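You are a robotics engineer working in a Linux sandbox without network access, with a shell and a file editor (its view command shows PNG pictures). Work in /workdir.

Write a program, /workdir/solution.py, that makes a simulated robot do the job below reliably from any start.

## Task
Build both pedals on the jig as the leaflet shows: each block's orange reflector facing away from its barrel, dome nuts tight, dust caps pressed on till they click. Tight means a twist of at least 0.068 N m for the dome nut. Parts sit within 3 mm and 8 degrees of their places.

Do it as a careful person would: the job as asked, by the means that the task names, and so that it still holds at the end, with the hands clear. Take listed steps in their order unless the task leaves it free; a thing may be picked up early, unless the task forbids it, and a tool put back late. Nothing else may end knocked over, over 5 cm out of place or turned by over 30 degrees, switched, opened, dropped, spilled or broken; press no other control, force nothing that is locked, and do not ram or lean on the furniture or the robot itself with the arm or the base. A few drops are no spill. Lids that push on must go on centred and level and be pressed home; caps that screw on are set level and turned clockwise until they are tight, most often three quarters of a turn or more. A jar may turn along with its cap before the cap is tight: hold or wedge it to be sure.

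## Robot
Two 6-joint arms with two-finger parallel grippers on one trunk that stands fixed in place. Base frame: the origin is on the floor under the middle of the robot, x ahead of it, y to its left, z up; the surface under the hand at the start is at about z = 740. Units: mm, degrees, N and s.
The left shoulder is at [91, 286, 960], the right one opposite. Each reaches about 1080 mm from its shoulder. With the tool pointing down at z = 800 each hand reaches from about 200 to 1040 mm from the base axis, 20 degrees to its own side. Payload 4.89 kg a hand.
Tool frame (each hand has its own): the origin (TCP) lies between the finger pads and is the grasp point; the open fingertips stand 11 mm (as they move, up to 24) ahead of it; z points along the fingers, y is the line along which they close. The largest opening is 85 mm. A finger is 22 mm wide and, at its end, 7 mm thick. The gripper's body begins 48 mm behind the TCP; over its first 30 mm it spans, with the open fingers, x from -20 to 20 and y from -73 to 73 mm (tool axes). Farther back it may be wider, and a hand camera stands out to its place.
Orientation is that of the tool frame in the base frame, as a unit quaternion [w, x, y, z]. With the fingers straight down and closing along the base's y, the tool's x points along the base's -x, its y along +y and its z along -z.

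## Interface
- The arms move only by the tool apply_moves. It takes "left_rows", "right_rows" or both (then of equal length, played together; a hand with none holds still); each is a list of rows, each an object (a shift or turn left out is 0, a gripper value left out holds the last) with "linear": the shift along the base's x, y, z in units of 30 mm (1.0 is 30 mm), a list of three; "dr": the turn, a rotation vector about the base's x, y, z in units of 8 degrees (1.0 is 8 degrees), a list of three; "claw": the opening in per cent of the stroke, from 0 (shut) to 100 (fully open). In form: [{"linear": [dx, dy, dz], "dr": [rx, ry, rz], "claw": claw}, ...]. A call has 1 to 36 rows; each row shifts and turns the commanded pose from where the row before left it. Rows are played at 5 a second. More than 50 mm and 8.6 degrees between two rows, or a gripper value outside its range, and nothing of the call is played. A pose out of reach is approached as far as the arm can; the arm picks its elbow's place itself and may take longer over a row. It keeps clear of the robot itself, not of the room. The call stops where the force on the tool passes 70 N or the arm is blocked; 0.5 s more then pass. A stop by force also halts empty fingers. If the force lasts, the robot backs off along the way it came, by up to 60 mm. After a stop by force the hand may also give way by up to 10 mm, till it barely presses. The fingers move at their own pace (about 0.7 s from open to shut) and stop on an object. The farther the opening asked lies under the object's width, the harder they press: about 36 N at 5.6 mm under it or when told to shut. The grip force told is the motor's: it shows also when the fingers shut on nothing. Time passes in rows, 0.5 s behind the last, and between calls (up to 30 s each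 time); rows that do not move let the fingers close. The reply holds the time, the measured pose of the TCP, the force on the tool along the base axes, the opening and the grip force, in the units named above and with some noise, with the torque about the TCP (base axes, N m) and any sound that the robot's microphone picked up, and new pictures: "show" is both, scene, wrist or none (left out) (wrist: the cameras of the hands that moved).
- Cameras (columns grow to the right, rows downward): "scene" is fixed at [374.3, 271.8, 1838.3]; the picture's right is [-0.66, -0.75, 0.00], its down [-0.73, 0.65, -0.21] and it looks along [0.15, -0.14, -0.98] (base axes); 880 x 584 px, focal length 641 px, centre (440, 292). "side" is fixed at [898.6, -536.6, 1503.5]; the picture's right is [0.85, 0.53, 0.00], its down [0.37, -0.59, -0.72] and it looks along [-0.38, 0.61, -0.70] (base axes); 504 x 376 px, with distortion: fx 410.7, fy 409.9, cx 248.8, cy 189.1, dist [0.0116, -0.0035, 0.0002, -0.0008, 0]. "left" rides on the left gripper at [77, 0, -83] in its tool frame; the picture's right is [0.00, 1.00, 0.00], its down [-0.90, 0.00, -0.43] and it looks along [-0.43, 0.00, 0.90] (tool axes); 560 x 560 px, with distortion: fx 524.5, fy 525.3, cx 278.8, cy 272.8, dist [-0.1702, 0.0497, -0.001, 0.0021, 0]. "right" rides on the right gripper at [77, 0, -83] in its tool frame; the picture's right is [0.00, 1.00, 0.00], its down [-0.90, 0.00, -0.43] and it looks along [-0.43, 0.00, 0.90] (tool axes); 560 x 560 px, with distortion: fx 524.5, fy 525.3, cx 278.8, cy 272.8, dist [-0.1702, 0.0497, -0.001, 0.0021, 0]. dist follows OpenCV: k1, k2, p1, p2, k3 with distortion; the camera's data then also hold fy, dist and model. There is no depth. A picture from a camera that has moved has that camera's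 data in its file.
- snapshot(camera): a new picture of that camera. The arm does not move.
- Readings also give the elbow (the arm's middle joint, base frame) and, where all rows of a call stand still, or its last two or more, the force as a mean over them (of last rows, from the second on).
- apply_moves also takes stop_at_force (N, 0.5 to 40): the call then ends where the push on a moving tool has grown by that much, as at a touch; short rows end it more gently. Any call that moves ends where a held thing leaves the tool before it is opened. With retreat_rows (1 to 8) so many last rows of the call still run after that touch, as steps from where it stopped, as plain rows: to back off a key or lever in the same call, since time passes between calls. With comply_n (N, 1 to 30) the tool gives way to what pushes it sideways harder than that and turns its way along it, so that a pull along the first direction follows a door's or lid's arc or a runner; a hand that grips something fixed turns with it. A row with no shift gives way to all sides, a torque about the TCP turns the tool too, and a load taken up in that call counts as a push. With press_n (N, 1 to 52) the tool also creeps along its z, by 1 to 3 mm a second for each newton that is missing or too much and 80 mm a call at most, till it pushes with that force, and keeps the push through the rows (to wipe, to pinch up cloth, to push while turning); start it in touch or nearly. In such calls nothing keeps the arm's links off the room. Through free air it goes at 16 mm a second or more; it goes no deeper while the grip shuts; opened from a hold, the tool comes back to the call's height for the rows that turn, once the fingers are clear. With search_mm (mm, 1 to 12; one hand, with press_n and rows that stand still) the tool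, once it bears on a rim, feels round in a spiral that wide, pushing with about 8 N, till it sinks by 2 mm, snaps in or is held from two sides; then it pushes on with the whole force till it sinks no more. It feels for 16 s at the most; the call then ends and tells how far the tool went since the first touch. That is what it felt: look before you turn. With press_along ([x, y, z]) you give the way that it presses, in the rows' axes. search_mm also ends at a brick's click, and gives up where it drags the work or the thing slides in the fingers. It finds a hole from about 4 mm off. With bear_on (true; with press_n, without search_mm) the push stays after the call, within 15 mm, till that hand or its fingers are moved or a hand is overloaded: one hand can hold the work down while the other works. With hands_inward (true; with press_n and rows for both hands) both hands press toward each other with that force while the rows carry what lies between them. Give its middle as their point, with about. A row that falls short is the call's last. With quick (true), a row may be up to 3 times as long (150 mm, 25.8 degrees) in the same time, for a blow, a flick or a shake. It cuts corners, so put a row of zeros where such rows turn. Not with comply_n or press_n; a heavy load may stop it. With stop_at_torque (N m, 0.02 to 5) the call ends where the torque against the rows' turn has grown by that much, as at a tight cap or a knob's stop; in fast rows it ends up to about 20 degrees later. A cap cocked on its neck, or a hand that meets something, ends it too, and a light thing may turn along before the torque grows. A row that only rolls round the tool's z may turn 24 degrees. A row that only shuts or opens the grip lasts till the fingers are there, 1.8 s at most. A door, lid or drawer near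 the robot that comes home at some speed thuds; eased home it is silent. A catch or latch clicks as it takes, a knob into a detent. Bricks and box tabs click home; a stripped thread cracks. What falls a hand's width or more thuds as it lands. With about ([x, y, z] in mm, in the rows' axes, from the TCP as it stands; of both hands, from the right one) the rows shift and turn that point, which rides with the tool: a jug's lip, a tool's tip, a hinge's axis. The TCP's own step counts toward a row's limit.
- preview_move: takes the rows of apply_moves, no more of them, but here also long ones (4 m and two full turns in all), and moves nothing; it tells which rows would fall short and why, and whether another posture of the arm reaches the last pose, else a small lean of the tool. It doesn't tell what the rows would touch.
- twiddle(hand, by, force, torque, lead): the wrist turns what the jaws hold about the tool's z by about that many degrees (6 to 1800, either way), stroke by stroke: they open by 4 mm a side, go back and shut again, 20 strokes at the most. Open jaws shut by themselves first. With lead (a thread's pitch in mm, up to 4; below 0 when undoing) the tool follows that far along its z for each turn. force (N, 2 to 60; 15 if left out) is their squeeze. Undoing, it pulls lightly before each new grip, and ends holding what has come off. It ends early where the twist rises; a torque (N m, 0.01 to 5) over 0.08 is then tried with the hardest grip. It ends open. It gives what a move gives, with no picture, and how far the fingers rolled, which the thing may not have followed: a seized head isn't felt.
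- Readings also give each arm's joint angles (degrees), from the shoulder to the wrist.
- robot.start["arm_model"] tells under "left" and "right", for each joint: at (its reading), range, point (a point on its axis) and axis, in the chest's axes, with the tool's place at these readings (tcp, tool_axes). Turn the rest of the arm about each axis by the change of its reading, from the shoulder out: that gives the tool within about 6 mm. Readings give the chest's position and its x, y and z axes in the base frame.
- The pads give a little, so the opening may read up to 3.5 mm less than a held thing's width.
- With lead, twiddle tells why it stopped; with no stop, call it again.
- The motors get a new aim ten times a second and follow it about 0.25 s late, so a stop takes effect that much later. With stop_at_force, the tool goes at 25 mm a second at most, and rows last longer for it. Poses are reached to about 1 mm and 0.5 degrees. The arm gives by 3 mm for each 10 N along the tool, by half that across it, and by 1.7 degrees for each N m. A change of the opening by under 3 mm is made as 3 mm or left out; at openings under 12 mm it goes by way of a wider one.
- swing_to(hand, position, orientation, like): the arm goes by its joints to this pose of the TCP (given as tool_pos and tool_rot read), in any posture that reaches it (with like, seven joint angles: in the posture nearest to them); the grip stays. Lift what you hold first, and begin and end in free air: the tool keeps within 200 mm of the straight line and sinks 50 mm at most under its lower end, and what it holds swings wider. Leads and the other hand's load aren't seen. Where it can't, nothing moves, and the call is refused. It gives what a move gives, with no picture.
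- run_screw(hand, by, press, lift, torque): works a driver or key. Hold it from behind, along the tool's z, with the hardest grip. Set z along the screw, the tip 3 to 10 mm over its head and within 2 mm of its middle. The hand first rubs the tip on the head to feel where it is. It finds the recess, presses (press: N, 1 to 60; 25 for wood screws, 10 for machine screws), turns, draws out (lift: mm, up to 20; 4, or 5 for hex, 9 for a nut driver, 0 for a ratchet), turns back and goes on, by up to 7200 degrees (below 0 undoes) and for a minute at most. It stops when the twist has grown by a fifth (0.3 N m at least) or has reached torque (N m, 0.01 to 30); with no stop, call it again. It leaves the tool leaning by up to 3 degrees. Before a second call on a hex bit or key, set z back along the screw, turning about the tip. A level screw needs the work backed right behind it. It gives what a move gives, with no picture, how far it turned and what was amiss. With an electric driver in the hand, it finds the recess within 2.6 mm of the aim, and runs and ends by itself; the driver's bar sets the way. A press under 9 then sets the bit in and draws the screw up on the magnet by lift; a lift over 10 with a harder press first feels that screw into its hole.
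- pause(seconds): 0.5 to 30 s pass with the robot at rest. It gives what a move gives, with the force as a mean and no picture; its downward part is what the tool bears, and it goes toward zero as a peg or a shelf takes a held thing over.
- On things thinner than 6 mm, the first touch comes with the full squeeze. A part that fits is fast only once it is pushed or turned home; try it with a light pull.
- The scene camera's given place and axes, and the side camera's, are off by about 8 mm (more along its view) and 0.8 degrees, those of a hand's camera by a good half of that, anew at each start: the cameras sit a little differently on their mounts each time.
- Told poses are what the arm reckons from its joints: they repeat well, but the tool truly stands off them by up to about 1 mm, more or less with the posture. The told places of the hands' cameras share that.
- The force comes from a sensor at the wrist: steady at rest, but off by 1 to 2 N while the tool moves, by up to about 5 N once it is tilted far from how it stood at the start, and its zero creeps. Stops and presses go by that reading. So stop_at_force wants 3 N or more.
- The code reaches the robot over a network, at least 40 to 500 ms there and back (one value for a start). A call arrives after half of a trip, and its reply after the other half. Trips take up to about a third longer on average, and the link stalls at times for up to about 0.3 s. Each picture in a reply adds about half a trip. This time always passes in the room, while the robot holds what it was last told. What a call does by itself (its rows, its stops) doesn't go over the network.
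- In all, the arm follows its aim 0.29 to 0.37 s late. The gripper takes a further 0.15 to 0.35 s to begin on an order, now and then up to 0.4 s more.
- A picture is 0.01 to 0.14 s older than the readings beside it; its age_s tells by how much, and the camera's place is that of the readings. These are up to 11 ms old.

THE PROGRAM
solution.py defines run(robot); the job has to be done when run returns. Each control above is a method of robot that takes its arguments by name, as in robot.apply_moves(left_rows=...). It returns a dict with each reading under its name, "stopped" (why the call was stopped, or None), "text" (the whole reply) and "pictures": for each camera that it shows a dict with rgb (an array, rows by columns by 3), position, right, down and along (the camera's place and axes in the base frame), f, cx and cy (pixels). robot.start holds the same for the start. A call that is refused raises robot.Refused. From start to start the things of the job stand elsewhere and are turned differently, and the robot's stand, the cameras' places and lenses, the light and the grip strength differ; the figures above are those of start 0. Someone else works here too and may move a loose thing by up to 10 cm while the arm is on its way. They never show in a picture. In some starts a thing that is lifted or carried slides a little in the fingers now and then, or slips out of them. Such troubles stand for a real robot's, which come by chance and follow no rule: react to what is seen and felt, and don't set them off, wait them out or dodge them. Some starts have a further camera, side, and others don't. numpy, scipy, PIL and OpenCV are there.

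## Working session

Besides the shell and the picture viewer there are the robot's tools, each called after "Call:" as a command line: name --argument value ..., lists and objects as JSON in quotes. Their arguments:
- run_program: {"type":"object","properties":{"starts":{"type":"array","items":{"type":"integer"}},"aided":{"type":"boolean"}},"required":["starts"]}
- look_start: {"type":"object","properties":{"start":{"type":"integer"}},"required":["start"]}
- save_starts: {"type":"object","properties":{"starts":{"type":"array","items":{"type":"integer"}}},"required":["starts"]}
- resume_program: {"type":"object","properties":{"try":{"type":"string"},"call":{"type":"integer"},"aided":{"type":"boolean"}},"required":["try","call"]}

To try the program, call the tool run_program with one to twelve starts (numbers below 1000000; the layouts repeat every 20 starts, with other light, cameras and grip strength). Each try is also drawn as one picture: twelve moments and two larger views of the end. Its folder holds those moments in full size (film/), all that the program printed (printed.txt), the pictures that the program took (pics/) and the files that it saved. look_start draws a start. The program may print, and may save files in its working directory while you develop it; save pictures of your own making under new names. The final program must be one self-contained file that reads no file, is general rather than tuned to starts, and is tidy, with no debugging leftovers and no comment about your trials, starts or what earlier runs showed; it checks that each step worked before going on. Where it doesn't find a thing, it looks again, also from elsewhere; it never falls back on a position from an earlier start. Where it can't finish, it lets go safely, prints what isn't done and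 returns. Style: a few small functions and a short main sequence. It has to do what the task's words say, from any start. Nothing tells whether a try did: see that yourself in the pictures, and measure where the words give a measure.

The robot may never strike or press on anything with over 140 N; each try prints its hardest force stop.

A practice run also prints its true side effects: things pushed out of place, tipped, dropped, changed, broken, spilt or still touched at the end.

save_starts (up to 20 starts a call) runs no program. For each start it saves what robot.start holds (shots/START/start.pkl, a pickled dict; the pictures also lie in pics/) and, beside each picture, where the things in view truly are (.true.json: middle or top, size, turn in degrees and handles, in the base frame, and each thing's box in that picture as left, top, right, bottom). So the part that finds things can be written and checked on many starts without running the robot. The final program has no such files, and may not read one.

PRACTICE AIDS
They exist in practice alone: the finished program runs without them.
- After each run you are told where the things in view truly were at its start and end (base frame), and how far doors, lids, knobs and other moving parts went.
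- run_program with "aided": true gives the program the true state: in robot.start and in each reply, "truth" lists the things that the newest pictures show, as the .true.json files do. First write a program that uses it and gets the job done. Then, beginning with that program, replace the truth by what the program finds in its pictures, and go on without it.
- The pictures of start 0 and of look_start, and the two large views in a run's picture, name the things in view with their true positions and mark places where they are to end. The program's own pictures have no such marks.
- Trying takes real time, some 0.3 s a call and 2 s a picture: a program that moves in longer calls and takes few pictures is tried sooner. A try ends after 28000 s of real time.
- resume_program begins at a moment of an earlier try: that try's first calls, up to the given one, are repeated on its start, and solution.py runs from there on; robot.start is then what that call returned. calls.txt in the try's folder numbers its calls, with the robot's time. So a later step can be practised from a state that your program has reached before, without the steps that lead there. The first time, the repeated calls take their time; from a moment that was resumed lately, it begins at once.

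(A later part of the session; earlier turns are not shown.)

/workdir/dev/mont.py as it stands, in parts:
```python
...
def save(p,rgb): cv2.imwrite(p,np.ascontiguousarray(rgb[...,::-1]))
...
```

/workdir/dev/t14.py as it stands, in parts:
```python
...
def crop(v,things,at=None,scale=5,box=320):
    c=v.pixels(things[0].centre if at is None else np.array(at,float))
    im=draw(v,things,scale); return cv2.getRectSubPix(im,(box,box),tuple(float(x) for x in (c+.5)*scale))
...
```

Call:
run_program --starts '[181,182,183,185,187,188,189,191,194,196,197,199]'

```text
start 181: the program ran to its end; ended at 1800 s after 963 calls; force stops 0; side effects: none; picture: runs/023_start181/film.png
truly, at the start (base frame, mm): ball bearing middle [656.0, 114.0, 764.0], turned -90.0 degrees; inner plate with tie rods middle [861.0, 274.0, 806.0], turned -90.0 degrees; pedal barrel middle [698.0, 369.0, 790.0], turned 84.0 degrees; outer plate middle [701.0, 269.0, 764.0], turned -90.0 degrees; rubber block middle [855.0, 51.0, 790.0], turned -59.0 degrees; rubber block middle [888.0, 500.0, 753.0], turned 39.0 degrees; ball bearing middle [656.0, -26.0, 764.0], turned -90.0 degrees; inner plate with tie rods middle [861.0, -186.0, 806.0], turned -90.0 degrees; pedal barrel middle [795.0, -258.0, 790.0], turned 178.0 degrees; outer plate middle [701.0, -181.0, 764.0], turned -90.0 degrees; rubber block middle [781.0, -156.0, 790.0], turned 180.0 degrees; rubber block middle [772.0, -310.0, 790.0], turned -65.0 degrees; dome nut middle [631.0, 244.0, 768.0], turned -90.0 degrees; dome nut middle [631.0, 304.0, 768.0], turned -90.0 degrees; dust cap middle [763.0, 278.0, 763.0], turned 101.0 degrees; dome nut middle [631.0, -156.0, 768.0], turned -90.0 degrees
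truly, at the end (base frame, mm): ball bearing middle [780.0, 119.0, 797.0], turned -96.0 degrees; inner plate with tie rods middle [780.0, 119.0, 845.0], turned -89.0 degrees; pedal barrel middle [781.0, 120.0, 841.0], turned 27.0 degrees; outer plate middle [781.0, 120.0, 879.0], turned -89.0 degrees; rubber block middle [780.0, 150.0, 841.0], turned 91.0 degrees; rubber block middle [780.0, -62.0, 841.0], turned -88.0 degrees; ball bearing middle [779.0, -31.0, 797.0], turned -88.0 degrees; inner plate with tie rods middle [780.0, -31.0, 845.0], turned -90.0 degrees; pedal barrel middle [779.0, -31.0, 841.0], turned -153.0 degrees; outer plate middle [780.0, -31.0, 879.0], turned -91.0 degrees; rubber block middle [781.0, 88.0, 841.0], turned -93.0 degrees; rubber block middle [780.0, 0.0, 841.0], turned 86.0 degrees; dome nut middle [780.0, 150.0, 887.0], turned 175.0 degrees; dome nut middle [781.0, 88.0, 887.0], turned 172.0 degrees; dust cap middle [780.0, 119.0, 890.0], turned 36.0 degrees; dome nut middle [780.0, 0.0, 887.0], turned -70.0 degrees

start 182: the program ran to its end; ended at 1962 s after 999 calls; force stops 0; side effects: none; picture: runs/023_start182/film.png
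truly, at the start (base frame, mm): ball bearing middle [656.0, 114.0, 764.0], turned -90.0 degrees; inner plate with tie rods middle [861.0, 274.0, 806.0], turned -90.0 degrees; pedal barrel middle [872.0, 447.0, 790.0], turned 143.0 degrees; outer plate middle [701.0, 269.0, 764.0], turned -90.0 degrees; rubber block middle [870.0, 181.0, 790.0], turned -166.0 degrees; rubber block middle [781.0, 309.0, 790.0], turned 90.0 degrees; ball bearing middle [656.0, -26.0, 764.0], turned -90.0 degrees; inner plate with tie rods middle [861.0, -186.0, 806.0], turned -90.0 degrees; pedal barrel middle [727.0, -228.0, 790.0], turned 174.0 degrees; outer plate middle [701.0, -181.0, 764.0], turned -90.0 degrees; rubber block middle [852.0, -67.0, 790.0], turned -146.0 degrees; rubber block middle [781.0, -221.0, 790.0], turned -90.0 degrees; dome nut middle [631.0, 244.0, 768.0], turned -90.0 degrees; dome nut middle [631.0, 304.0, 768.0], turned -90.0 degrees; dust cap middle [816.0, 445.0, 763.0], turned -37.0 degrees; dome nut middle [631.0, -156.0, 768.0], turned -90.0 degrees
truly, at the end (base frame, mm): ball bearing middle [781.0, 119.0, 797.0], turned -102.0 degrees; inner plate with tie rods middle [781.0, 120.0, 845.0], turned -89.0 degrees; pedal barrel middle [781.0, 120.0, 841.0], turned 83.0 degrees; outer plate middle [781.0, 120.0, 879.0], turned -89.0 degrees; rubber block middle [780.0, 151.0, 841.0], turned 90.0 degrees; rubber block middle [781.0, -61.0, 841.0], turned -89.0 degrees; ball bearing middle [781.0, -30.0, 797.0], turned -86.0 degrees; inner plate with tie rods middle [780.0, -30.0, 845.0], turned -89.0 degrees; pedal barrel middle [780.0, -30.0, 841.0], turned -156.0 degrees; outer plate middle [781.0, -31.0, 879.0], turned -89.0 degrees;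 rubber block middle [781.0, 89.0, 841.0], turned -93.0 degrees; rubber block middle [780.0, 1.0, 841.0], turned 89.0 degrees; dome nut middle [780.0, 150.0, 887.0], turned 170.0 degrees; dome nut middle [782.0, 89.0, 887.0], turned 172.0 degrees; dust cap middle [781.0, 119.0, 890.0], turned -98.0 degrees; dome nut middle [780.0, 1.0, 887.0], turned -71.0 degrees

start 183: the program ran to its end; ended at 2071 s after 1059 calls; force stops 0; side effects: none; picture: runs/023_start183/film.png
truly, at the start (base frame, mm): ball bearing middle [556.0, 114.0, 764.0], turned -90.0 degrees; inner plate with tie rods middle [761.0, 274.0, 806.0], turned -90.0 degrees; pedal barrel middle [601.0, 415.0, 790.0], turned -110.0 degrees; outer plate middle [601.0, 269.0, 764.0], turned -90.0 degrees; rubber block middle [681.0, 244.0, 790.0], turned -180.0 degrees; rubber block middle [850.0, 409.0, 752.0], turned -101.0 degrees; ball bearing middle [556.0, -26.0, 764.0], turned -90.0 degrees; inner plate with tie rods middle [761.0, -186.0, 806.0], turned -90.0 degrees; pedal barrel middle [657.0, -358.0, 790.0], turned 161.0 degrees; outer plate middle [601.0, -181.0, 764.0], turned -90.0 degrees; rubber block middle [751.0, -57.0, 790.0], turned -134.0 degrees; rubber block middle [776.0, -398.0, 776.0], turned -167.0 degrees; dome nut middle [531.0, 244.0, 768.0], turned -90.0 degrees; dome nut middle [531.0, 304.0, 768.0], turned -90.0 degrees; dust cap middle [795.0, 315.0, 763.0], turned 113.0 degrees; dome nut middle [531.0, -156.0, 768.0], turned -90.0 degrees
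truly, at the end (base frame, mm): ball bearing middle [680.0, 120.0, 797.0], turned -107.0 degrees; inner plate with tie rods middle [681.0, 120.0, 845.0], turned -90.0 degrees; pedal barrel middle [681.0, 120.0, 841.0], turned -171.0 degrees; outer plate middle [681.0, 120.0, 879.0], turned -90.0 degrees; rubber block middle [680.0, 151.0, 841.0], turned 89.0 degrees; rubber block middle [680.0, -61.0, 841.0], turned -87.0 degrees; ball bearing middle [680.0, -30.0, 797.0], turned -101.0 degrees; inner plate with tie rods middle [680.0, -30.0, 845.0], turned -91.0 degrees; pedal barrel middle [680.0, -30.0, 841.0], turned -142.0 degrees; outer plate middle [680.0, -31.0, 879.0], turned -91.0 degrees; rubber block middle [680.0, 89.0, 841.0], turned -90.0 degrees; rubber block middle [680.0, 0.0, 841.0], turned 87.0 degrees; dome nut middle [681.0, 151.0, 887.0], turned 174.0 degrees; dome nut middle [680.0, 89.0, 887.0], turned 171.0 degrees; dust cap middle [680.0, 120.0, 890.0], turned -12.0 degrees; dome nut middle [680.0, 1.0, 887.0], turned -68.0 degrees
Trying again: the block has turned on its rod.
Trying again: the block has turned on its rod.

start 185: the program ran to its end; ended at 1948 s after 1009 calls; force stops 0; side effects: none; picture: runs/023_start185/film.png
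truly, at the start (base frame, mm): ball bearing middle [606.0, 164.0, 764.0], turned -90.0 degrees; inner plate with tie rods middle [811.0, 324.0, 806.0], turned -90.0 degrees; pedal barrel middle [881.0, 465.0, 776.0], turned -121.0 degrees; outer plate middle [651.0, 319.0, 764.0], turned -90.0 degrees; rubber block middle [794.0, 259.0, 790.0], turned -118.0 degrees; rubber block middle [803.0, 498.0, 790.0], turned 117.0 degrees; ball bearing middle [606.0, 24.0, 764.0], turned -90.0 degrees; inner plate with tie rods middle [811.0, -136.0, 806.0], turned -90.0 degrees; pedal barrel middle [657.0, -196.0, 790.0], turned -26.0 degrees; outer plate middle [651.0, -131.0, 764.0], turned -90.0 degrees; rubber block middle [731.0, -106.0, 790.0], turned -180.0 degrees; rubber block middle [756.0, -218.0, 790.0], turned -59.0 degrees; dome nut middle [581.0, 294.0, 768.0], turned -90.0 degrees; dome nut middle [581.0, 354.0, 768.0], turned -90.0 degrees; dust cap middle [665.0, 444.0, 763.0], turned 29.0 degrees; dome nut middle [581.0, -106.0, 768.0], turned -90.0 degrees
truly, at the end (base frame, mm): ball bearing middle [731.0, 169.0, 797.0], turned -100.0 degrees; inner plate with tie rods middle [731.0, 169.0, 845.0], turned -89.0 degrees; pedal barrel middle [731.0, 169.0, 841.0], turned 176.0 degrees; outer plate middle [731.0, 169.0, 879.0], turned 90.0 degrees; rubber block middle [730.0, 200.0, 841.0], turned 87.0 degrees; rubber block middle [730.0, -11.0, 841.0], turned -91.0 degrees; ball bearing middle [730.0, 19.0, 797.0], turned -98.0 degrees; inner plate with tie rods middle [730.0, 19.0, 845.0], turned -90.0 degrees; pedal barrel middle [730.0, 19.0, 841.0], turned 0.0 degrees; outer plate middle [730.0, 19.0, 879.0], turned -90.0 degrees; rubber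 block middle [731.0, 138.0, 841.0], turned -87.0 degrees; rubber block middle [731.0, 50.0, 841.0], turned 90.0 degrees; dome nut middle [730.0, 200.0, 887.0], turned 173.0 degrees; dome nut middle [731.0, 138.0, 887.0], turned 172.0 degrees; dust cap middle [731.0, 169.0, 890.0], turned -38.0 degrees; dome nut middle [730.0, 50.0, 887.0], turned -68.0 degrees
Trying again: stopped in row 4 (left hand): the held thing left the tool; the commanded pose is now the measured one.
Trying again: stopped in row 1 (left hand): the held thing left the tool; the commanded pose is now the measured one.

start 187: the program ran to its end; ended at 1876 s after 991 calls; force stops 0; side effects: none; picture: runs/023_start187/film.png
truly, at the start (base frame, mm): ball bearing middle [506.0, 214.0, 764.0], turned -90.0 degrees; inner plate with tie rods middle [711.0, 374.0, 806.0], turned -90.0 degrees; pedal barrel middle [575.0, 508.0, 790.0], turned -83.0 degrees; outer plate middle [551.0, 369.0, 764.0], turned -90.0 degrees; rubber block middle [631.0, 344.0, 790.0], turned 180.0 degrees; rubber block middle [755.0, 409.0, 790.0], turned 21.0 degrees; ball bearing middle [506.0, 74.0, 764.0], turned -90.0 degrees; inner plate with tie rods middle [711.0, -86.0, 806.0], turned -90.0 degrees; pedal barrel middle [642.0, -233.0, 790.0], turned -57.0 degrees; outer plate middle [551.0, -81.0, 764.0], turned -90.0 degrees; rubber block middle [631.0, -56.0, 790.0], turned 180.0 degrees; rubber block middle [660.0, -182.0, 790.0], turned 16.0 degrees; dome nut middle [481.0, 344.0, 768.0], turned -90.0 degrees; dome nut middle [481.0, 404.0, 768.0], turned -90.0 degrees; dust cap middle [689.0, 544.0, 763.0], turned -101.0 degrees; dome nut middle [481.0, -56.0, 768.0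], turned -90.0 degrees
truly, at the end (base frame, mm): ball bearing middle [630.0, 219.0, 797.0], turned -95.0 degrees; inner plate with tie rods middle [630.0, 219.0, 845.0], turned -90.0 degrees; pedal barrel middle [631.0, 220.0, 841.0], turned -142.0 degrees; outer plate middle [631.0, 220.0, 879.0], turned 90.0 degrees; rubber block middle [630.0, 250.0, 841.0], turned 92.0 degrees; rubber block middle [630.0, 38.0, 841.0], turned -91.0 degrees; ball bearing middle [630.0, 70.0, 797.0], turned -102.0 degrees; inner plate with tie rods middle [630.0, 70.0, 845.0], turned -91.0 degrees; pedal barrel middle [630.0, 70.0, 841.0], turned -27.0 degrees; outer plate middle [631.0, 70.0, 879.0], turned -91.0 degrees; rubber block middle [631.0, 188.0, 841.0], turned -90.0 degrees; rubber block middle [631.0, 100.0, 841.0], turned 90.0 degrees; dome nut middle [630.0, 250.0, 887.0], turned 172.0 degrees; dome nut middle [630.0, 188.0, 887.0], turned 169.0 degrees; dust cap middle [630.0, 219.0, 890.0], turned 150.0 degrees; dome nut middle [631.0, 101.0, 887.0], turned -65.0 degrees
Trying again: stopped in row 9 (left hand): the held thing left the tool; the commanded pose is now the measured one.

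start 188: the program ran to its end; ended at 1865 s after 1019 calls; force stops 0; side effects: none; picture: runs/023_start188/film.png
truly, at the start (base frame, mm): ball bearing middle [656.0, 114.0, 764.0], turned -90.0 degrees; inner plate with tie rods middle [861.0, 274.0, 806.0], turned -90.0 degrees; pedal barrel middle [873.0, 440.0, 790.0], turned 94.0 degrees; outer plate middle [701.0, 269.0, 764.0], turned -90.0 degrees; rubber block middle [781.0, 244.0, 790.0], turned -180.0 degrees; rubber block middle [778.0, 439.0, 790.0], turned 22.0 degrees; ball bearing middle [656.0, -26.0, 764.0], turned -90.0 degrees; inner plate with tie rods middle [861.0, -186.0, 806.0], turned -90.0 degrees; pedal barrel middle [829.0, -265.0, 790.0], turned 37.0 degrees; outer plate middle [701.0, -181.0, 764.0], turned -90.0 degrees; rubber block middle [864.0, 40.0, 790.0], turned -21.0 degrees; rubber block middle [797.0, -391.0, 776.0], turned -141.0 degrees; dome nut middle [631.0, 244.0, 768.0], turned -90.0 degrees; dome nut middle [631.0, 304.0, 768.0], turned -90.0 degrees; dust cap middle [926.0, 419.0, 749.0], turned -55.0 degrees; dome nut middle [631.0, -156.0, 768.0], turned -90.0 degrees
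truly, at the end (base frame, mm): ball bearing middle [781.0, 120.0, 797.0], turned -101.0 degrees; inner plate with tie rods middle [781.0, 120.0, 845.0], turned -90.0 degrees; pedal barrel middle [781.0, 120.0, 841.0], turned 32.0 degrees; outer plate middle [781.0, 119.0, 879.0], turned -90.0 degrees; rubber block middle [780.0, 151.0, 841.0], turned 89.0 degrees; rubber block middle [780.0, -61.0, 841.0], turned -89.0 degrees; ball bearing middle [780.0, -30.0, 797.0], turned -85.0 degrees; inner plate with tie rods middle [779.0, -30.0, 845.0], turned -89.0 degrees; pedal barrel middle [779.0, -31.0, 841.0], turned 64.0 degrees; outer plate middle [780.0, -31.0, 879.0], turned -89.0 degrees; rubber block middle [781.0, 88.0, 841.0], turned -90.0 degrees; rubber block middle [779.0, 1.0, 841.0], turned 91.0 degrees; dome nut middle [781.0, 151.0, 887.0], turned 171.0 degrees; dome nut middle [781.0, 89.0, 887.0], turned 165.0 degrees; dust cap middle [781.0, 119.0, 890.0], turned -123.0 degrees; dome nut middle [779.0, 1.0, 887.0], turned -70.0 degrees

start 189: the program ran to its end; ended at 2118 s after 986 calls; force stops 0; side effects: none; picture: runs/023_start189/film.png
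truly, at the start (base frame, mm): ball bearing middle [606.0, 164.0, 764.0], turned -90.0 degrees; inner plate with tie rods middle [811.0, 324.0, 806.0], turned -90.0 degrees; pedal barrel middle [839.0, 491.0, 790.0], turned -91.0 degrees; outer plate middle [651.0, 319.0, 764.0], turned -90.0 degrees; rubber block middle [805.0, 111.0, 790.0], turned -9.0 degrees; rubber block middle [879.0, 353.0, 776.0], turned -125.0 degrees; ball bearing middle [606.0, 24.0, 764.0], turned -90.0 degrees; inner plate with tie rods middle [811.0, -136.0, 806.0], turned -90.0 degrees; pedal barrel middle [743.0, -239.0, 790.0], turned -132.0 degrees; outer plate middle [651.0, -131.0, 764.0], turned -90.0 degrees; rubber block middle [803.0, -31.0, 790.0], turned -76.0 degrees; rubber block middle [688.0, -227.0, 790.0], turned -104.0 degrees; dome nut middle [581.0, 294.0, 768.0], turned -90.0 degrees; dome nut middle [581.0, 354.0, 768.0], turned -90.0 degrees; dust cap middle [876.0, 403.0, 749.0], turned 34.0 degrees; dome nut middle [581.0, -106.0, 768.0], turned -90.0 degrees
truly, at the end (base frame, mm): ball bearing middle [731.0, 169.0, 797.0], turned -104.0 degrees; inner plate with tie rods middle [730.0, 169.0, 845.0], turned -90.0 degrees; pedal barrel middle [731.0, 169.0, 841.0], turned -167.0 degrees; outer plate middle [731.0, 170.0, 879.0], turned 90.0 degrees; rubber block middle [730.0, 200.0, 841.0], turned 89.0 degrees; rubber block middle [730.0, -11.0, 841.0], turned -90.0 degrees; ball bearing middle [730.0, 20.0, 797.0], turned -104.0 degrees; inner plate with tie rods middle [730.0, 20.0, 845.0], turned -90.0 degrees; pedal barrel middle [730.0, 20.0, 841.0], turned -100.0 degrees; outer plate middle [730.0, 19.0, 879.0], turned -91.0 degrees; rubber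 block middle [730.0, 138.0, 841.0], turned -87.0 degrees; rubber block middle [731.0, 51.0, 841.0], turned 93.0 degrees; dome nut middle [730.0, 200.0, 887.0], turned 168.0 degrees; dome nut middle [730.0, 138.0, 887.0], turned 168.0 degrees; dust cap middle [731.0, 169.0, 890.0], turned -32.0 degrees; dome nut middle [730.0, 51.0, 887.0], turned -75.0 degrees

start 191: the program ran to its end; ended at 2086 s after 1097 calls; force stops 0; side effects: none; picture: runs/023_start191/film.png
truly, at the start (base frame, mm): ball bearing middle [556.0, 64.0, 764.0], turned -90.0 degrees; inner plate with tie rods middle [761.0, 224.0, 806.0], turned -90.0 degrees; pedal barrel middle [829.0, 307.0, 776.0], turned 71.0 degrees; outer plate middle [601.0, 219.0, 764.0], turned -90.0 degrees; rubber block middle [744.0, 149.0, 790.0], turned -115.0 degrees; rubber block middle [838.0, 431.0, 752.0], turned 136.0 degrees; ball bearing middle [556.0, -76.0, 764.0], turned -90.0 degrees; inner plate with tie rods middle [761.0, -236.0, 806.0], turned -90.0 degrees; pedal barrel middle [732.0, -392.0, 790.0], turned -69.0 degrees; outer plate middle [601.0, -231.0, 764.0], turned -90.0 degrees; rubber block middle [681.0, -206.0, 790.0], turned -180.0 degrees; rubber block middle [611.0, -360.0, 790.0], turned -61.0 degrees; dome nut middle [531.0, 194.0, 768.0], turned -90.0 degrees; dome nut middle [531.0, 254.0, 768.0], turned -90.0 degrees; dust cap middle [677.0, 360.0, 763.0], turned -136.0 degrees; dome nut middle [531.0, -206.0, 768.0], turned -90.0 degrees
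truly, at the end (base frame, mm): ball bearing middle [681.0, 69.0, 797.0], turned -103.0 degrees; inner plate with tie rods middle [681.0, 69.0, 845.0], turned -89.0 degrees; pedal barrel middle [681.0, 69.0, 841.0], turned 9.0 degrees; outer plate middle [682.0, 69.0, 879.0], turned -90.0 degrees; rubber block middle [681.0, 99.0, 841.0], turned 92.0 degrees; rubber block middle [680.0, -112.0, 841.0], turned -90.0 degrees; ball bearing middle [680.0, -81.0, 797.0], turned -88.0 degrees; inner plate with tie rods middle [680.0, -81.0, 845.0], turned -90.0 degrees; pedal barrel middle [680.0, -81.0, 841.0], turned -5.0 degrees; outer plate middle [680.0, -81.0, 879.0], turned -90.0 degrees; rubber block middle [681.0, 38.0, 841.0], turned -87.0 degrees; rubber block middle [680.0, -51.0, 841.0], turned 91.0 degrees; dome nut middle [681.0, 100.0, 887.0], turned 174.0 degrees; dome nut middle [682.0, 38.0, 887.0], turned 173.0 degrees; dust cap middle [681.0, 69.0, 890.0], turned 158.0 degrees; dome nut middle [680.0, -50.0, 887.0], turned -60.0 degrees
Trying again: stopped in row 1 (left hand): the held thing left the tool; the commanded pose is now the measured one.
Trying again: the block is not in its place.

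start 194: the program ran to its end; ended at 1998 s after 950 calls; force stops 0; side effects: none; picture: runs/023_start194/film.png
truly, at the start (base frame, mm): ball bearing middle [556.0, 214.0, 764.0], turned -90.0 degrees; inner plate with tie rods middle [761.0, 374.0, 806.0], turned -90.0 degrees; pedal barrel middle [799.0, 415.0, 790.0], turned 178.0 degrees; outer plate middle [601.0, 369.0, 764.0], turned -90.0 degrees; rubber block middle [681.0, 344.0, 790.0], turned 180.0 degrees; rubber block middle [797.0, 541.0, 790.0], turned 133.0 degrees; ball bearing middle [556.0, 74.0, 764.0], turned -90.0 degrees; inner plate with tie rods middle [761.0, -86.0, 806.0], turned -90.0 degrees; pedal barrel middle [736.0, -157.0, 790.0], turned -77.0 degrees; outer plate middle [601.0, -81.0, 764.0], turned -90.0 degrees; rubber block middle [753.0, 68.0, 790.0], turned -167.0 degrees; rubber block middle [606.0, -202.0, 790.0], turned -92.0 degrees; dome nut middle [531.0, 344.0, 768.0], turned -90.0 degrees; dome nut middle [531.0, 404.0, 768.0], turned -90.0 degrees; dust cap middle [681.0, 452.0, 763.0], turned 94.0 degrees; dome nut middle [531.0, -56.0, 768.0], turned -90.0 degrees
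truly, at the end (base frame, mm): ball bearing middle [681.0, 219.0, 797.0], turned -92.0 degrees; inner plate with tie rods middle [681.0, 219.0, 845.0], turned -91.0 degrees; pedal barrel middle [681.0, 219.0, 841.0], turned 119.0 degrees; outer plate middle [681.0, 219.0, 879.0], turned 89.0 degrees; rubber block middle [681.0, 250.0, 841.0], turned 90.0 degrees; rubber block middle [681.0, 39.0, 841.0], turned -91.0 degrees; ball bearing middle [680.0, 70.0, 797.0], turned -99.0 degrees; inner plate with tie rods middle [680.0, 70.0, 845.0], turned -89.0 degrees; pedal barrel middle [680.0, 70.0, 841.0], turned -40.0 degrees; outer plate middle [681.0, 70.0, 879.0], turned -89.0 degrees; rubber block middle [681.0, 188.0, 841.0], turned -89.0 degrees; rubber block middle [680.0, 101.0, 841.0], turned 94.0 degrees; dome nut middle [682.0, 250.0, 887.0], turned 175.0 degrees; dome nut middle [681.0, 188.0, 887.0], turned 174.0 degrees; dust cap middle [681.0, 219.0, 890.0], turned 27.0 degrees; dome nut middle [680.0, 101.0, 887.0], turned -62.0 degrees
Trying again: the dust cap is not in the fingers.

start 196: the program ran to its end; ended at 1829 s after 1071 calls; force stops 0; side effects: none; picture: runs/023_start196/film.png
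truly, at the start (base frame, mm): ball bearing middle [656.0, 264.0, 764.0], turned -90.0 degrees; inner plate with tie rods middle [861.0, 424.0, 806.0], turned -90.0 degrees; pedal barrel middle [891.0, 478.0, 790.0], turned 157.0 degrees; outer plate middle [701.0, 419.0, 764.0], turned -90.0 degrees; rubber block middle [864.0, 132.0, 790.0], turned -100.0 degrees; rubber block middle [755.0, 595.0, 790.0], turned -154.0 degrees; ball bearing middle [656.0, 124.0, 764.0], turned -90.0 degrees; inner plate with tie rods middle [861.0, -36.0, 806.0], turned -90.0 degrees; pedal barrel middle [798.0, -67.0, 790.0], turned 104.0 degrees; outer plate middle [701.0, -31.0, 764.0], turned -90.0 degrees; rubber block middle [869.0, 249.0, 790.0], turned 96.0 degrees; rubber block middle [805.0, -119.0, 790.0], turned -147.0 degrees; dome nut middle [631.0, 394.0, 768.0], turned -90.0 degrees; dome nut middle [631.0, 454.0, 768.0], turned -90.0 degrees; dust cap middle [830.0, 534.0, 763.0], turned -16.0 degrees; dome nut middle [631.0, -6.0, 768.0], turned -90.0 degrees
truly, at the end (base frame, mm): ball bearing middle [781.0, 270.0, 797.0], turned -97.0 degrees; inner plate with tie rods middle [781.0, 269.0, 845.0], turned -90.0 degrees; pedal barrel middle [781.0, 269.0, 841.0], turned 96.0 degrees; outer plate middle [781.0, 270.0, 879.0], turned 90.0 degrees; rubber block middle [781.0, 238.0, 841.0], turned -90.0 degrees; rubber block middle [781.0, 89.0, 841.0], turned -88.0 degrees; ball bearing middle [780.0, 120.0, 797.0], turned -102.0 degrees; inner plate with tie rods middle [780.0, 120.0, 845.0], turned -90.0 degrees; pedal barrel middle [780.0, 120.0, 841.0], turned -136.0 degrees; outer plate middle [780.0, 120.0, 879.0], turned -90.0 degrees; rubber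 block middle [781.0, 300.0, 841.0], turned 91.0 degrees; rubber block middle [780.0, 151.0, 841.0], turned 91.0 degrees; dome nut middle [781.0, 300.0, 887.0], turned -68.0 degrees; dome nut middle [781.0, 238.0, 887.0], turned 161.0 degrees; dust cap middle [781.0, 269.0, 890.0], turned -5.0 degrees; dome nut middle [780.0, 151.0, 887.0], turned 162.0 degrees

start 197: the program ran to its end; ended at 2946 s after 1357 calls; force stops 0; side effects: none; picture: runs/023_start197/film.png
truly, at the start (base frame, mm): ball bearing middle [606.0, 164.0, 764.0], turned -90.0 degrees; inner plate with tie rods middle [811.0, 324.0, 806.0], turned -90.0 degrees; pedal barrel middle [704.0, 421.0, 790.0], turned 12.0 degrees; outer plate middle [651.0, 319.0, 764.0], turned -90.0 degrees; rubber block middle [731.0, 294.0, 790.0], turned -180.0 degrees; rubber block middle [759.0, 420.0, 790.0], turned 28.0 degrees; ball bearing middle [606.0, 24.0, 764.0], turned -90.0 degrees; inner plate with tie rods middle [811.0, -136.0, 806.0], turned -90.0 degrees; pedal barrel middle [702.0, -260.0, 790.0], turned -76.0 degrees; outer plate middle [651.0, -131.0, 764.0], turned -90.0 degrees; rubber block middle [791.0, 80.0, 790.0], turned -14.0 degrees; rubber block middle [741.0, -209.0, 790.0], turned -88.0 degrees; dome nut middle [581.0, 294.0, 768.0], turned -90.0 degrees; dome nut middle [581.0, 354.0, 768.0], turned -90.0 degrees; dust cap middle [1043.0, 491.0, 749.0], turned -94.0 degrees; dome nut middle [581.0, -106.0, 768.0], turned -90.0 degrees
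truly, at the end (base frame, mm): ball bearing middle [731.0, 169.0, 797.0], turned -105.0 degrees; inner plate with tie rods middle [732.0, 169.0, 845.0], turned -89.0 degrees; pedal barrel middle [732.0, 169.0, 841.0], turned -48.0 degrees; outer plate middle [732.0, 169.0, 879.0], turned 90.0 degrees; rubber block middle [731.0, 200.0, 841.0], turned 93.0 degrees; rubber block middle [730.0, -12.0, 841.0], turned -91.0 degrees; ball bearing middle [730.0, 19.0, 797.0], turned -105.0 degrees; inner plate with tie rods middle [729.0, 19.0, 845.0], turned -90.0 degrees; pedal barrel middle [729.0, 19.0, 841.0], turned -40.0 degrees; outer plate middle [730.0, 19.0, 879.0], turned -90.0 degrees; rubber block middle [731.0, 138.0, 841.0], turned -88.0 degrees; rubber block middle [730.0, 50.0, 841.0], turned 176.0 degrees; dome nut middle [731.0, 200.0, 887.0], turned 171.0 degrees; dome nut middle [732.0, 138.0, 887.0], turned 172.0 degrees; dust cap middle [731.0, 169.0, 890.0], turned -160.0 degrees; dome nut middle [729.0, 50.0, 887.0], turned -68.0 degrees
Trying again: the inner plate does not come up.
Trying again: stopped in row 9 (left hand): the held thing left the tool; the commanded pose is now the measured one.
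Trying again: a pedal or one of its blocks is out of line.
Not done: a pedal or one of its blocks is out of line. Not fitted: nothing.

start 199: the program ran to its end; ended at 2271 s after 1000 calls; force stops 0; side effects: none; picture: runs/023_start199/film.png
truly, at the start (base frame, mm): ball bearing middle [656.0, 264.0, 764.0], turned -90.0 degrees; inner plate with tie rods middle [861.0, 424.0, 806.0], turned -90.0 degrees; pedal barrel middle [877.0, 228.0, 790.0], turned 53.0 degrees; outer plate middle [701.0, 419.0, 764.0], turned -90.0 degrees; rubber block middle [781.0, 394.0, 790.0], turned -180.0 degrees; rubber block middle [769.0, 594.0, 790.0], turned -46.0 degrees; ball bearing middle [656.0, 124.0, 764.0], turned -90.0 degrees; inner plate with tie rods middle [861.0, -36.0, 806.0], turned -90.0 degrees; pedal barrel middle [730.0, -192.0, 790.0], turned 89.0 degrees; outer plate middle [701.0, -31.0, 764.0], turned -90.0 degrees; rubber block middle [846.0, 57.0, 790.0], turned 177.0 degrees; rubber block middle [776.0, -243.0, 776.0], turned -88.0 degrees; dome nut middle [631.0, 394.0, 768.0], turned -90.0 degrees; dome nut middle [631.0, 454.0, 768.0], turned -90.0 degrees; dust cap middle [765.0, 475.0, 763.0], turned 151.0 degrees; dome nut middle [631.0, -6.0, 768.0], turned -90.0 degrees
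truly, at the end (base frame, mm): ball bearing middle [781.0, 269.0, 797.0], turned -91.0 degrees; inner plate with tie rods middle [781.0, 269.0, 845.0], turned -90.0 degrees; pedal barrel middle [782.0, 269.0, 841.0], turned 24.0 degrees; outer plate middle [782.0, 269.0, 879.0], turned 90.0 degrees; rubber block middle [781.0, 300.0, 841.0], turned 87.0 degrees; rubber block middle [781.0, 88.0, 841.0], turned -90.0 degrees; ball bearing middle [780.0, 119.0, 797.0], turned -101.0 degrees; inner plate with tie rods middle [780.0, 119.0, 845.0], turned -90.0 degrees; pedal barrel middle [780.0, 119.0, 841.0], turned 176.0 degrees; outer plate middle [781.0, 119.0, 879.0], turned -90.0 degrees; rubber block middle [781.0, 238.0, 841.0], turned -91.0 degrees; rubber block middle [780.0, 150.0, 841.0], turned 90.0 degrees; dome nut middle [781.0, 300.0, 887.0], turned 173.0 degrees; dome nut middle [781.0, 238.0, 887.0], turned 169.0 degrees; dust cap middle [781.0, 269.0, 890.0], turned -124.0 degrees; dome nut middle [780.0, 150.0, 887.0], turned 169.0 degrees
Trying again: stopped in row 4 (left hand): the held thing left the tool; the commanded pose is now the measured one.
```

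```bash
cd /workdir; cp solution.py dev/final_023.py; cp -r src src_023; ls runs/023_start197 runs/023_start197/film; ls runs/023_start197/pics | grep -c png; ls runs/023_start197/pics | grep -v json | tr '\n' ' ' | cut -c1-3000; echo; for d in runs/023_*; do echo $d $(ls $d/pics | grep -v json | wc -l) $(ls $d/pics | grep -v json | tail -4); done
```

```text
runs/023_start197:
calls.txt
film
film.png
pics
printed.txt
solution.py

runs/023_start197/film:
00_0s.png
01_55s.png
02_153s.png
03_241s.png
04_434s.png
05_672s.png
06_1080s.png
07_1331s.png
08_1638s.png
09_2015s.png
10_2483s.png
11_2946s.png
166
000_left.png 000_right.png 000_scene.png 000_side.png 004_left.png 006_left.png 009_left.png 012_left.png 014_left.png 017_left.png 019_left.png 022_left.png 024_left.png 027_left.png 030_left.png 032_left.png 035_left.png 039_right.png 042_right.png 044_right.png 047_right.png 049_right.png 052_right.png 054_right.png 057_right.png 059_right.png 062_right.png 064_right.png 067_right.png 069_right.png 073_left.png 082_left.png 092_left.png 096_right.png 105_right.png 1097_left.png 1105_left.png 1125_left.png 1129_right.png 1136_right.png 1157_right.png 115_right.png 1178_left.png 1180_left.png 119_left.png 1200_left.png 1202_left.png 1204_left.png 1208_right.png 1228_left.png 1230_left.png 1232_left.png 1236_right.png 1255_left.png 1257_left.png 1259_left.png 1263_right.png 1283_left.png 1285_left.png 1287_left.png 1291_right.png 129_left.png 1311_left.png 1313_left.png 132_left.png 1333_left.png 1335_left.png 1337_left.png 1342_right.png 134_left.png 1361_left.png 1363_left.png 1365_left.png 1369_right.png 137_left.png 1388_left.png 1390_left.png 1392_left.png 1396_right.png 1416_left.png 1418_left.png 1420_left.png 1424_right.png 148_left.png 150_left.png 152_left.png 156_left.png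 170_left.png 172_left.png 175_left.png 177_left.png 185_left.png 194_left.png 198_right.png 205_right.png 215_right.png 218_left.png 226_left.png 235_left.png 239_right.png 246_right.png 256_right.png 259_left.png 261_left.png 269_left.png 278_left.png 280_left.png 282_left.png 285_left.png 292_left.png 302_left.png 305_right.png 307_right.png 309_right.png 317_right.png 327_right.png 330_left.png 333_left.png 335_left.png 342_left.png 352_left.png 354_left.png 356_left.png 358_left.png 361_right.png 365_left.png 372_left.png 381_left.png 384_right.png 392_right.png 401_right.png 404_left.png 412_left.png 441_left.png 455_left.png 457_left.png 464_left.png 473_left.png 476_right.png 483_right.png 492_right.png 494_right.png 502_right.png 510_right.png 531_left.png 533_left.png 553_left.png 555_left.png 557_left.png 562_right.png 581_left.png 583_left.png 585_left.png 590_right.png 609_left.png 611_left.png 613_left.png 617_right.png 637_left.png 639_left.png 641_left.png 645_right.png 648_left.png 759_left.png 873_left.png 987_right.png 

runs/023_start181 116 954_right.png 961_right.png 979_right.png 999_left.png
runs/023_start182 114 964_left.png 984_left.png 988_right.png 995_right.png
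runs/023_start183 137 583_left.png 691_left.png 796_left.png 910_right.png
runs/023_start185 113 969_left.png 976_left.png 994_left.png 999_right.png
runs/023_start187 110 960_left.png 978_left.png 983_right.png 990_right.png
runs/023_start188 117 751_left.png 869_right.png 976_left.png 984_left.png
runs/023_start189 109 950_left.png 970_left.png 974_right.png 981_right.png
runs/023_start191 127 580_left.png 687_left.png 789_right.png 903_right.png
runs/023_start194 108 947_right.png 967_right.png 988_left.png 990_left.png
runs/023_start196 106 499_left.png 679_left.png 798_left.png 919_left.png
runs/023_start197 166 648_left.png 759_left.png 873_left.png 987_right.png
runs/023_start199 113 965_left.png 982_left.png 987_right.png 994_right.png
```

View /workdir/runs/023_start197/film.png

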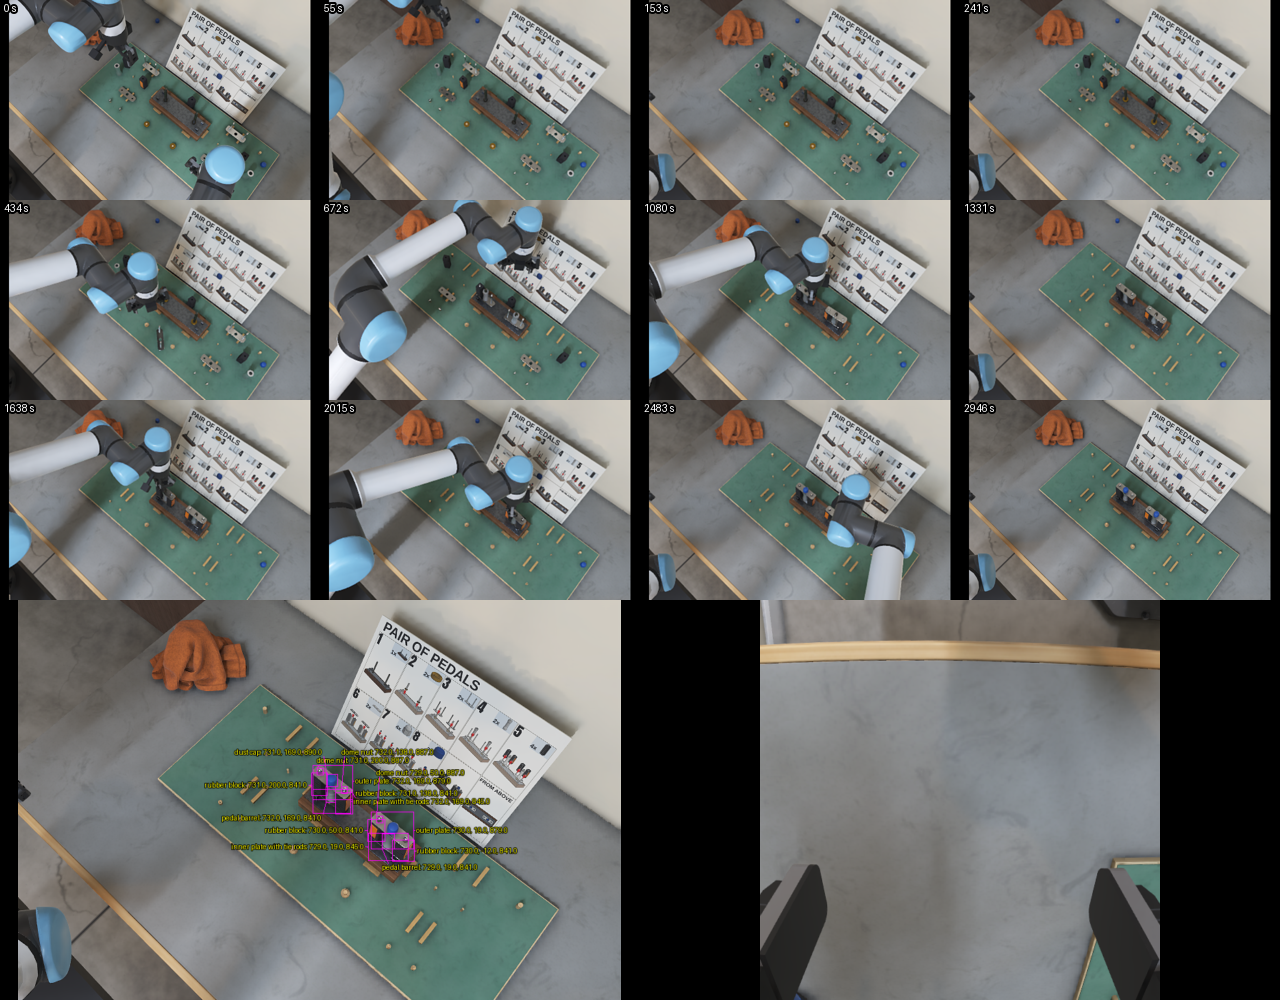

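```bash
cd /workdir; python - <<'EOF'
from PIL import Image, ImageDraw
import glob,os
def sheet(files,out,cols,size,crop=None):
    rows=(len(files)+cols-1)//cols; S=Image.new('RGB',(cols*size,rows*size))
    for i,f in enumerate(files):
        im=Image.open(f).convert('RGB')
        if crop: im=im.crop(crop)
        im=im.resize((size,size),Image.LANCZOS); ImageDraw.Draw(im).text((4,4),f.split('/')[1][-3:]+' '+os.path.basename(f),fill='yellow'); S.paste(im,(i%cols*size,i//cols*size))
    S.save(out)
def pics(d): return sorted(glob.glob(d+'/pics/*.png'),key=lambda f:int(os.path.basename(f).split('_')[0]))
P=[f for f in pics('runs/023_start197') if 305<=int(os.path.basename(f).split('_')[0])<=562]
P=[f for f in P if int(os.path.basename(f).split('_')[0]) not in (330,333,335,342,365,404,412,441,455,457,464,476,494)]
sheet(P[:25],'dev/s197.png',5,320)
E=[]
for d in sorted(glob.glob('runs/023_*')): p=pics(d); E+=[p[-4] if '197' not in d else p[-2],p[-1]]
sheet(E,'dev/ends023.png',6,280,(130,130,430,430))
EOF
```

```text
(no output)
```

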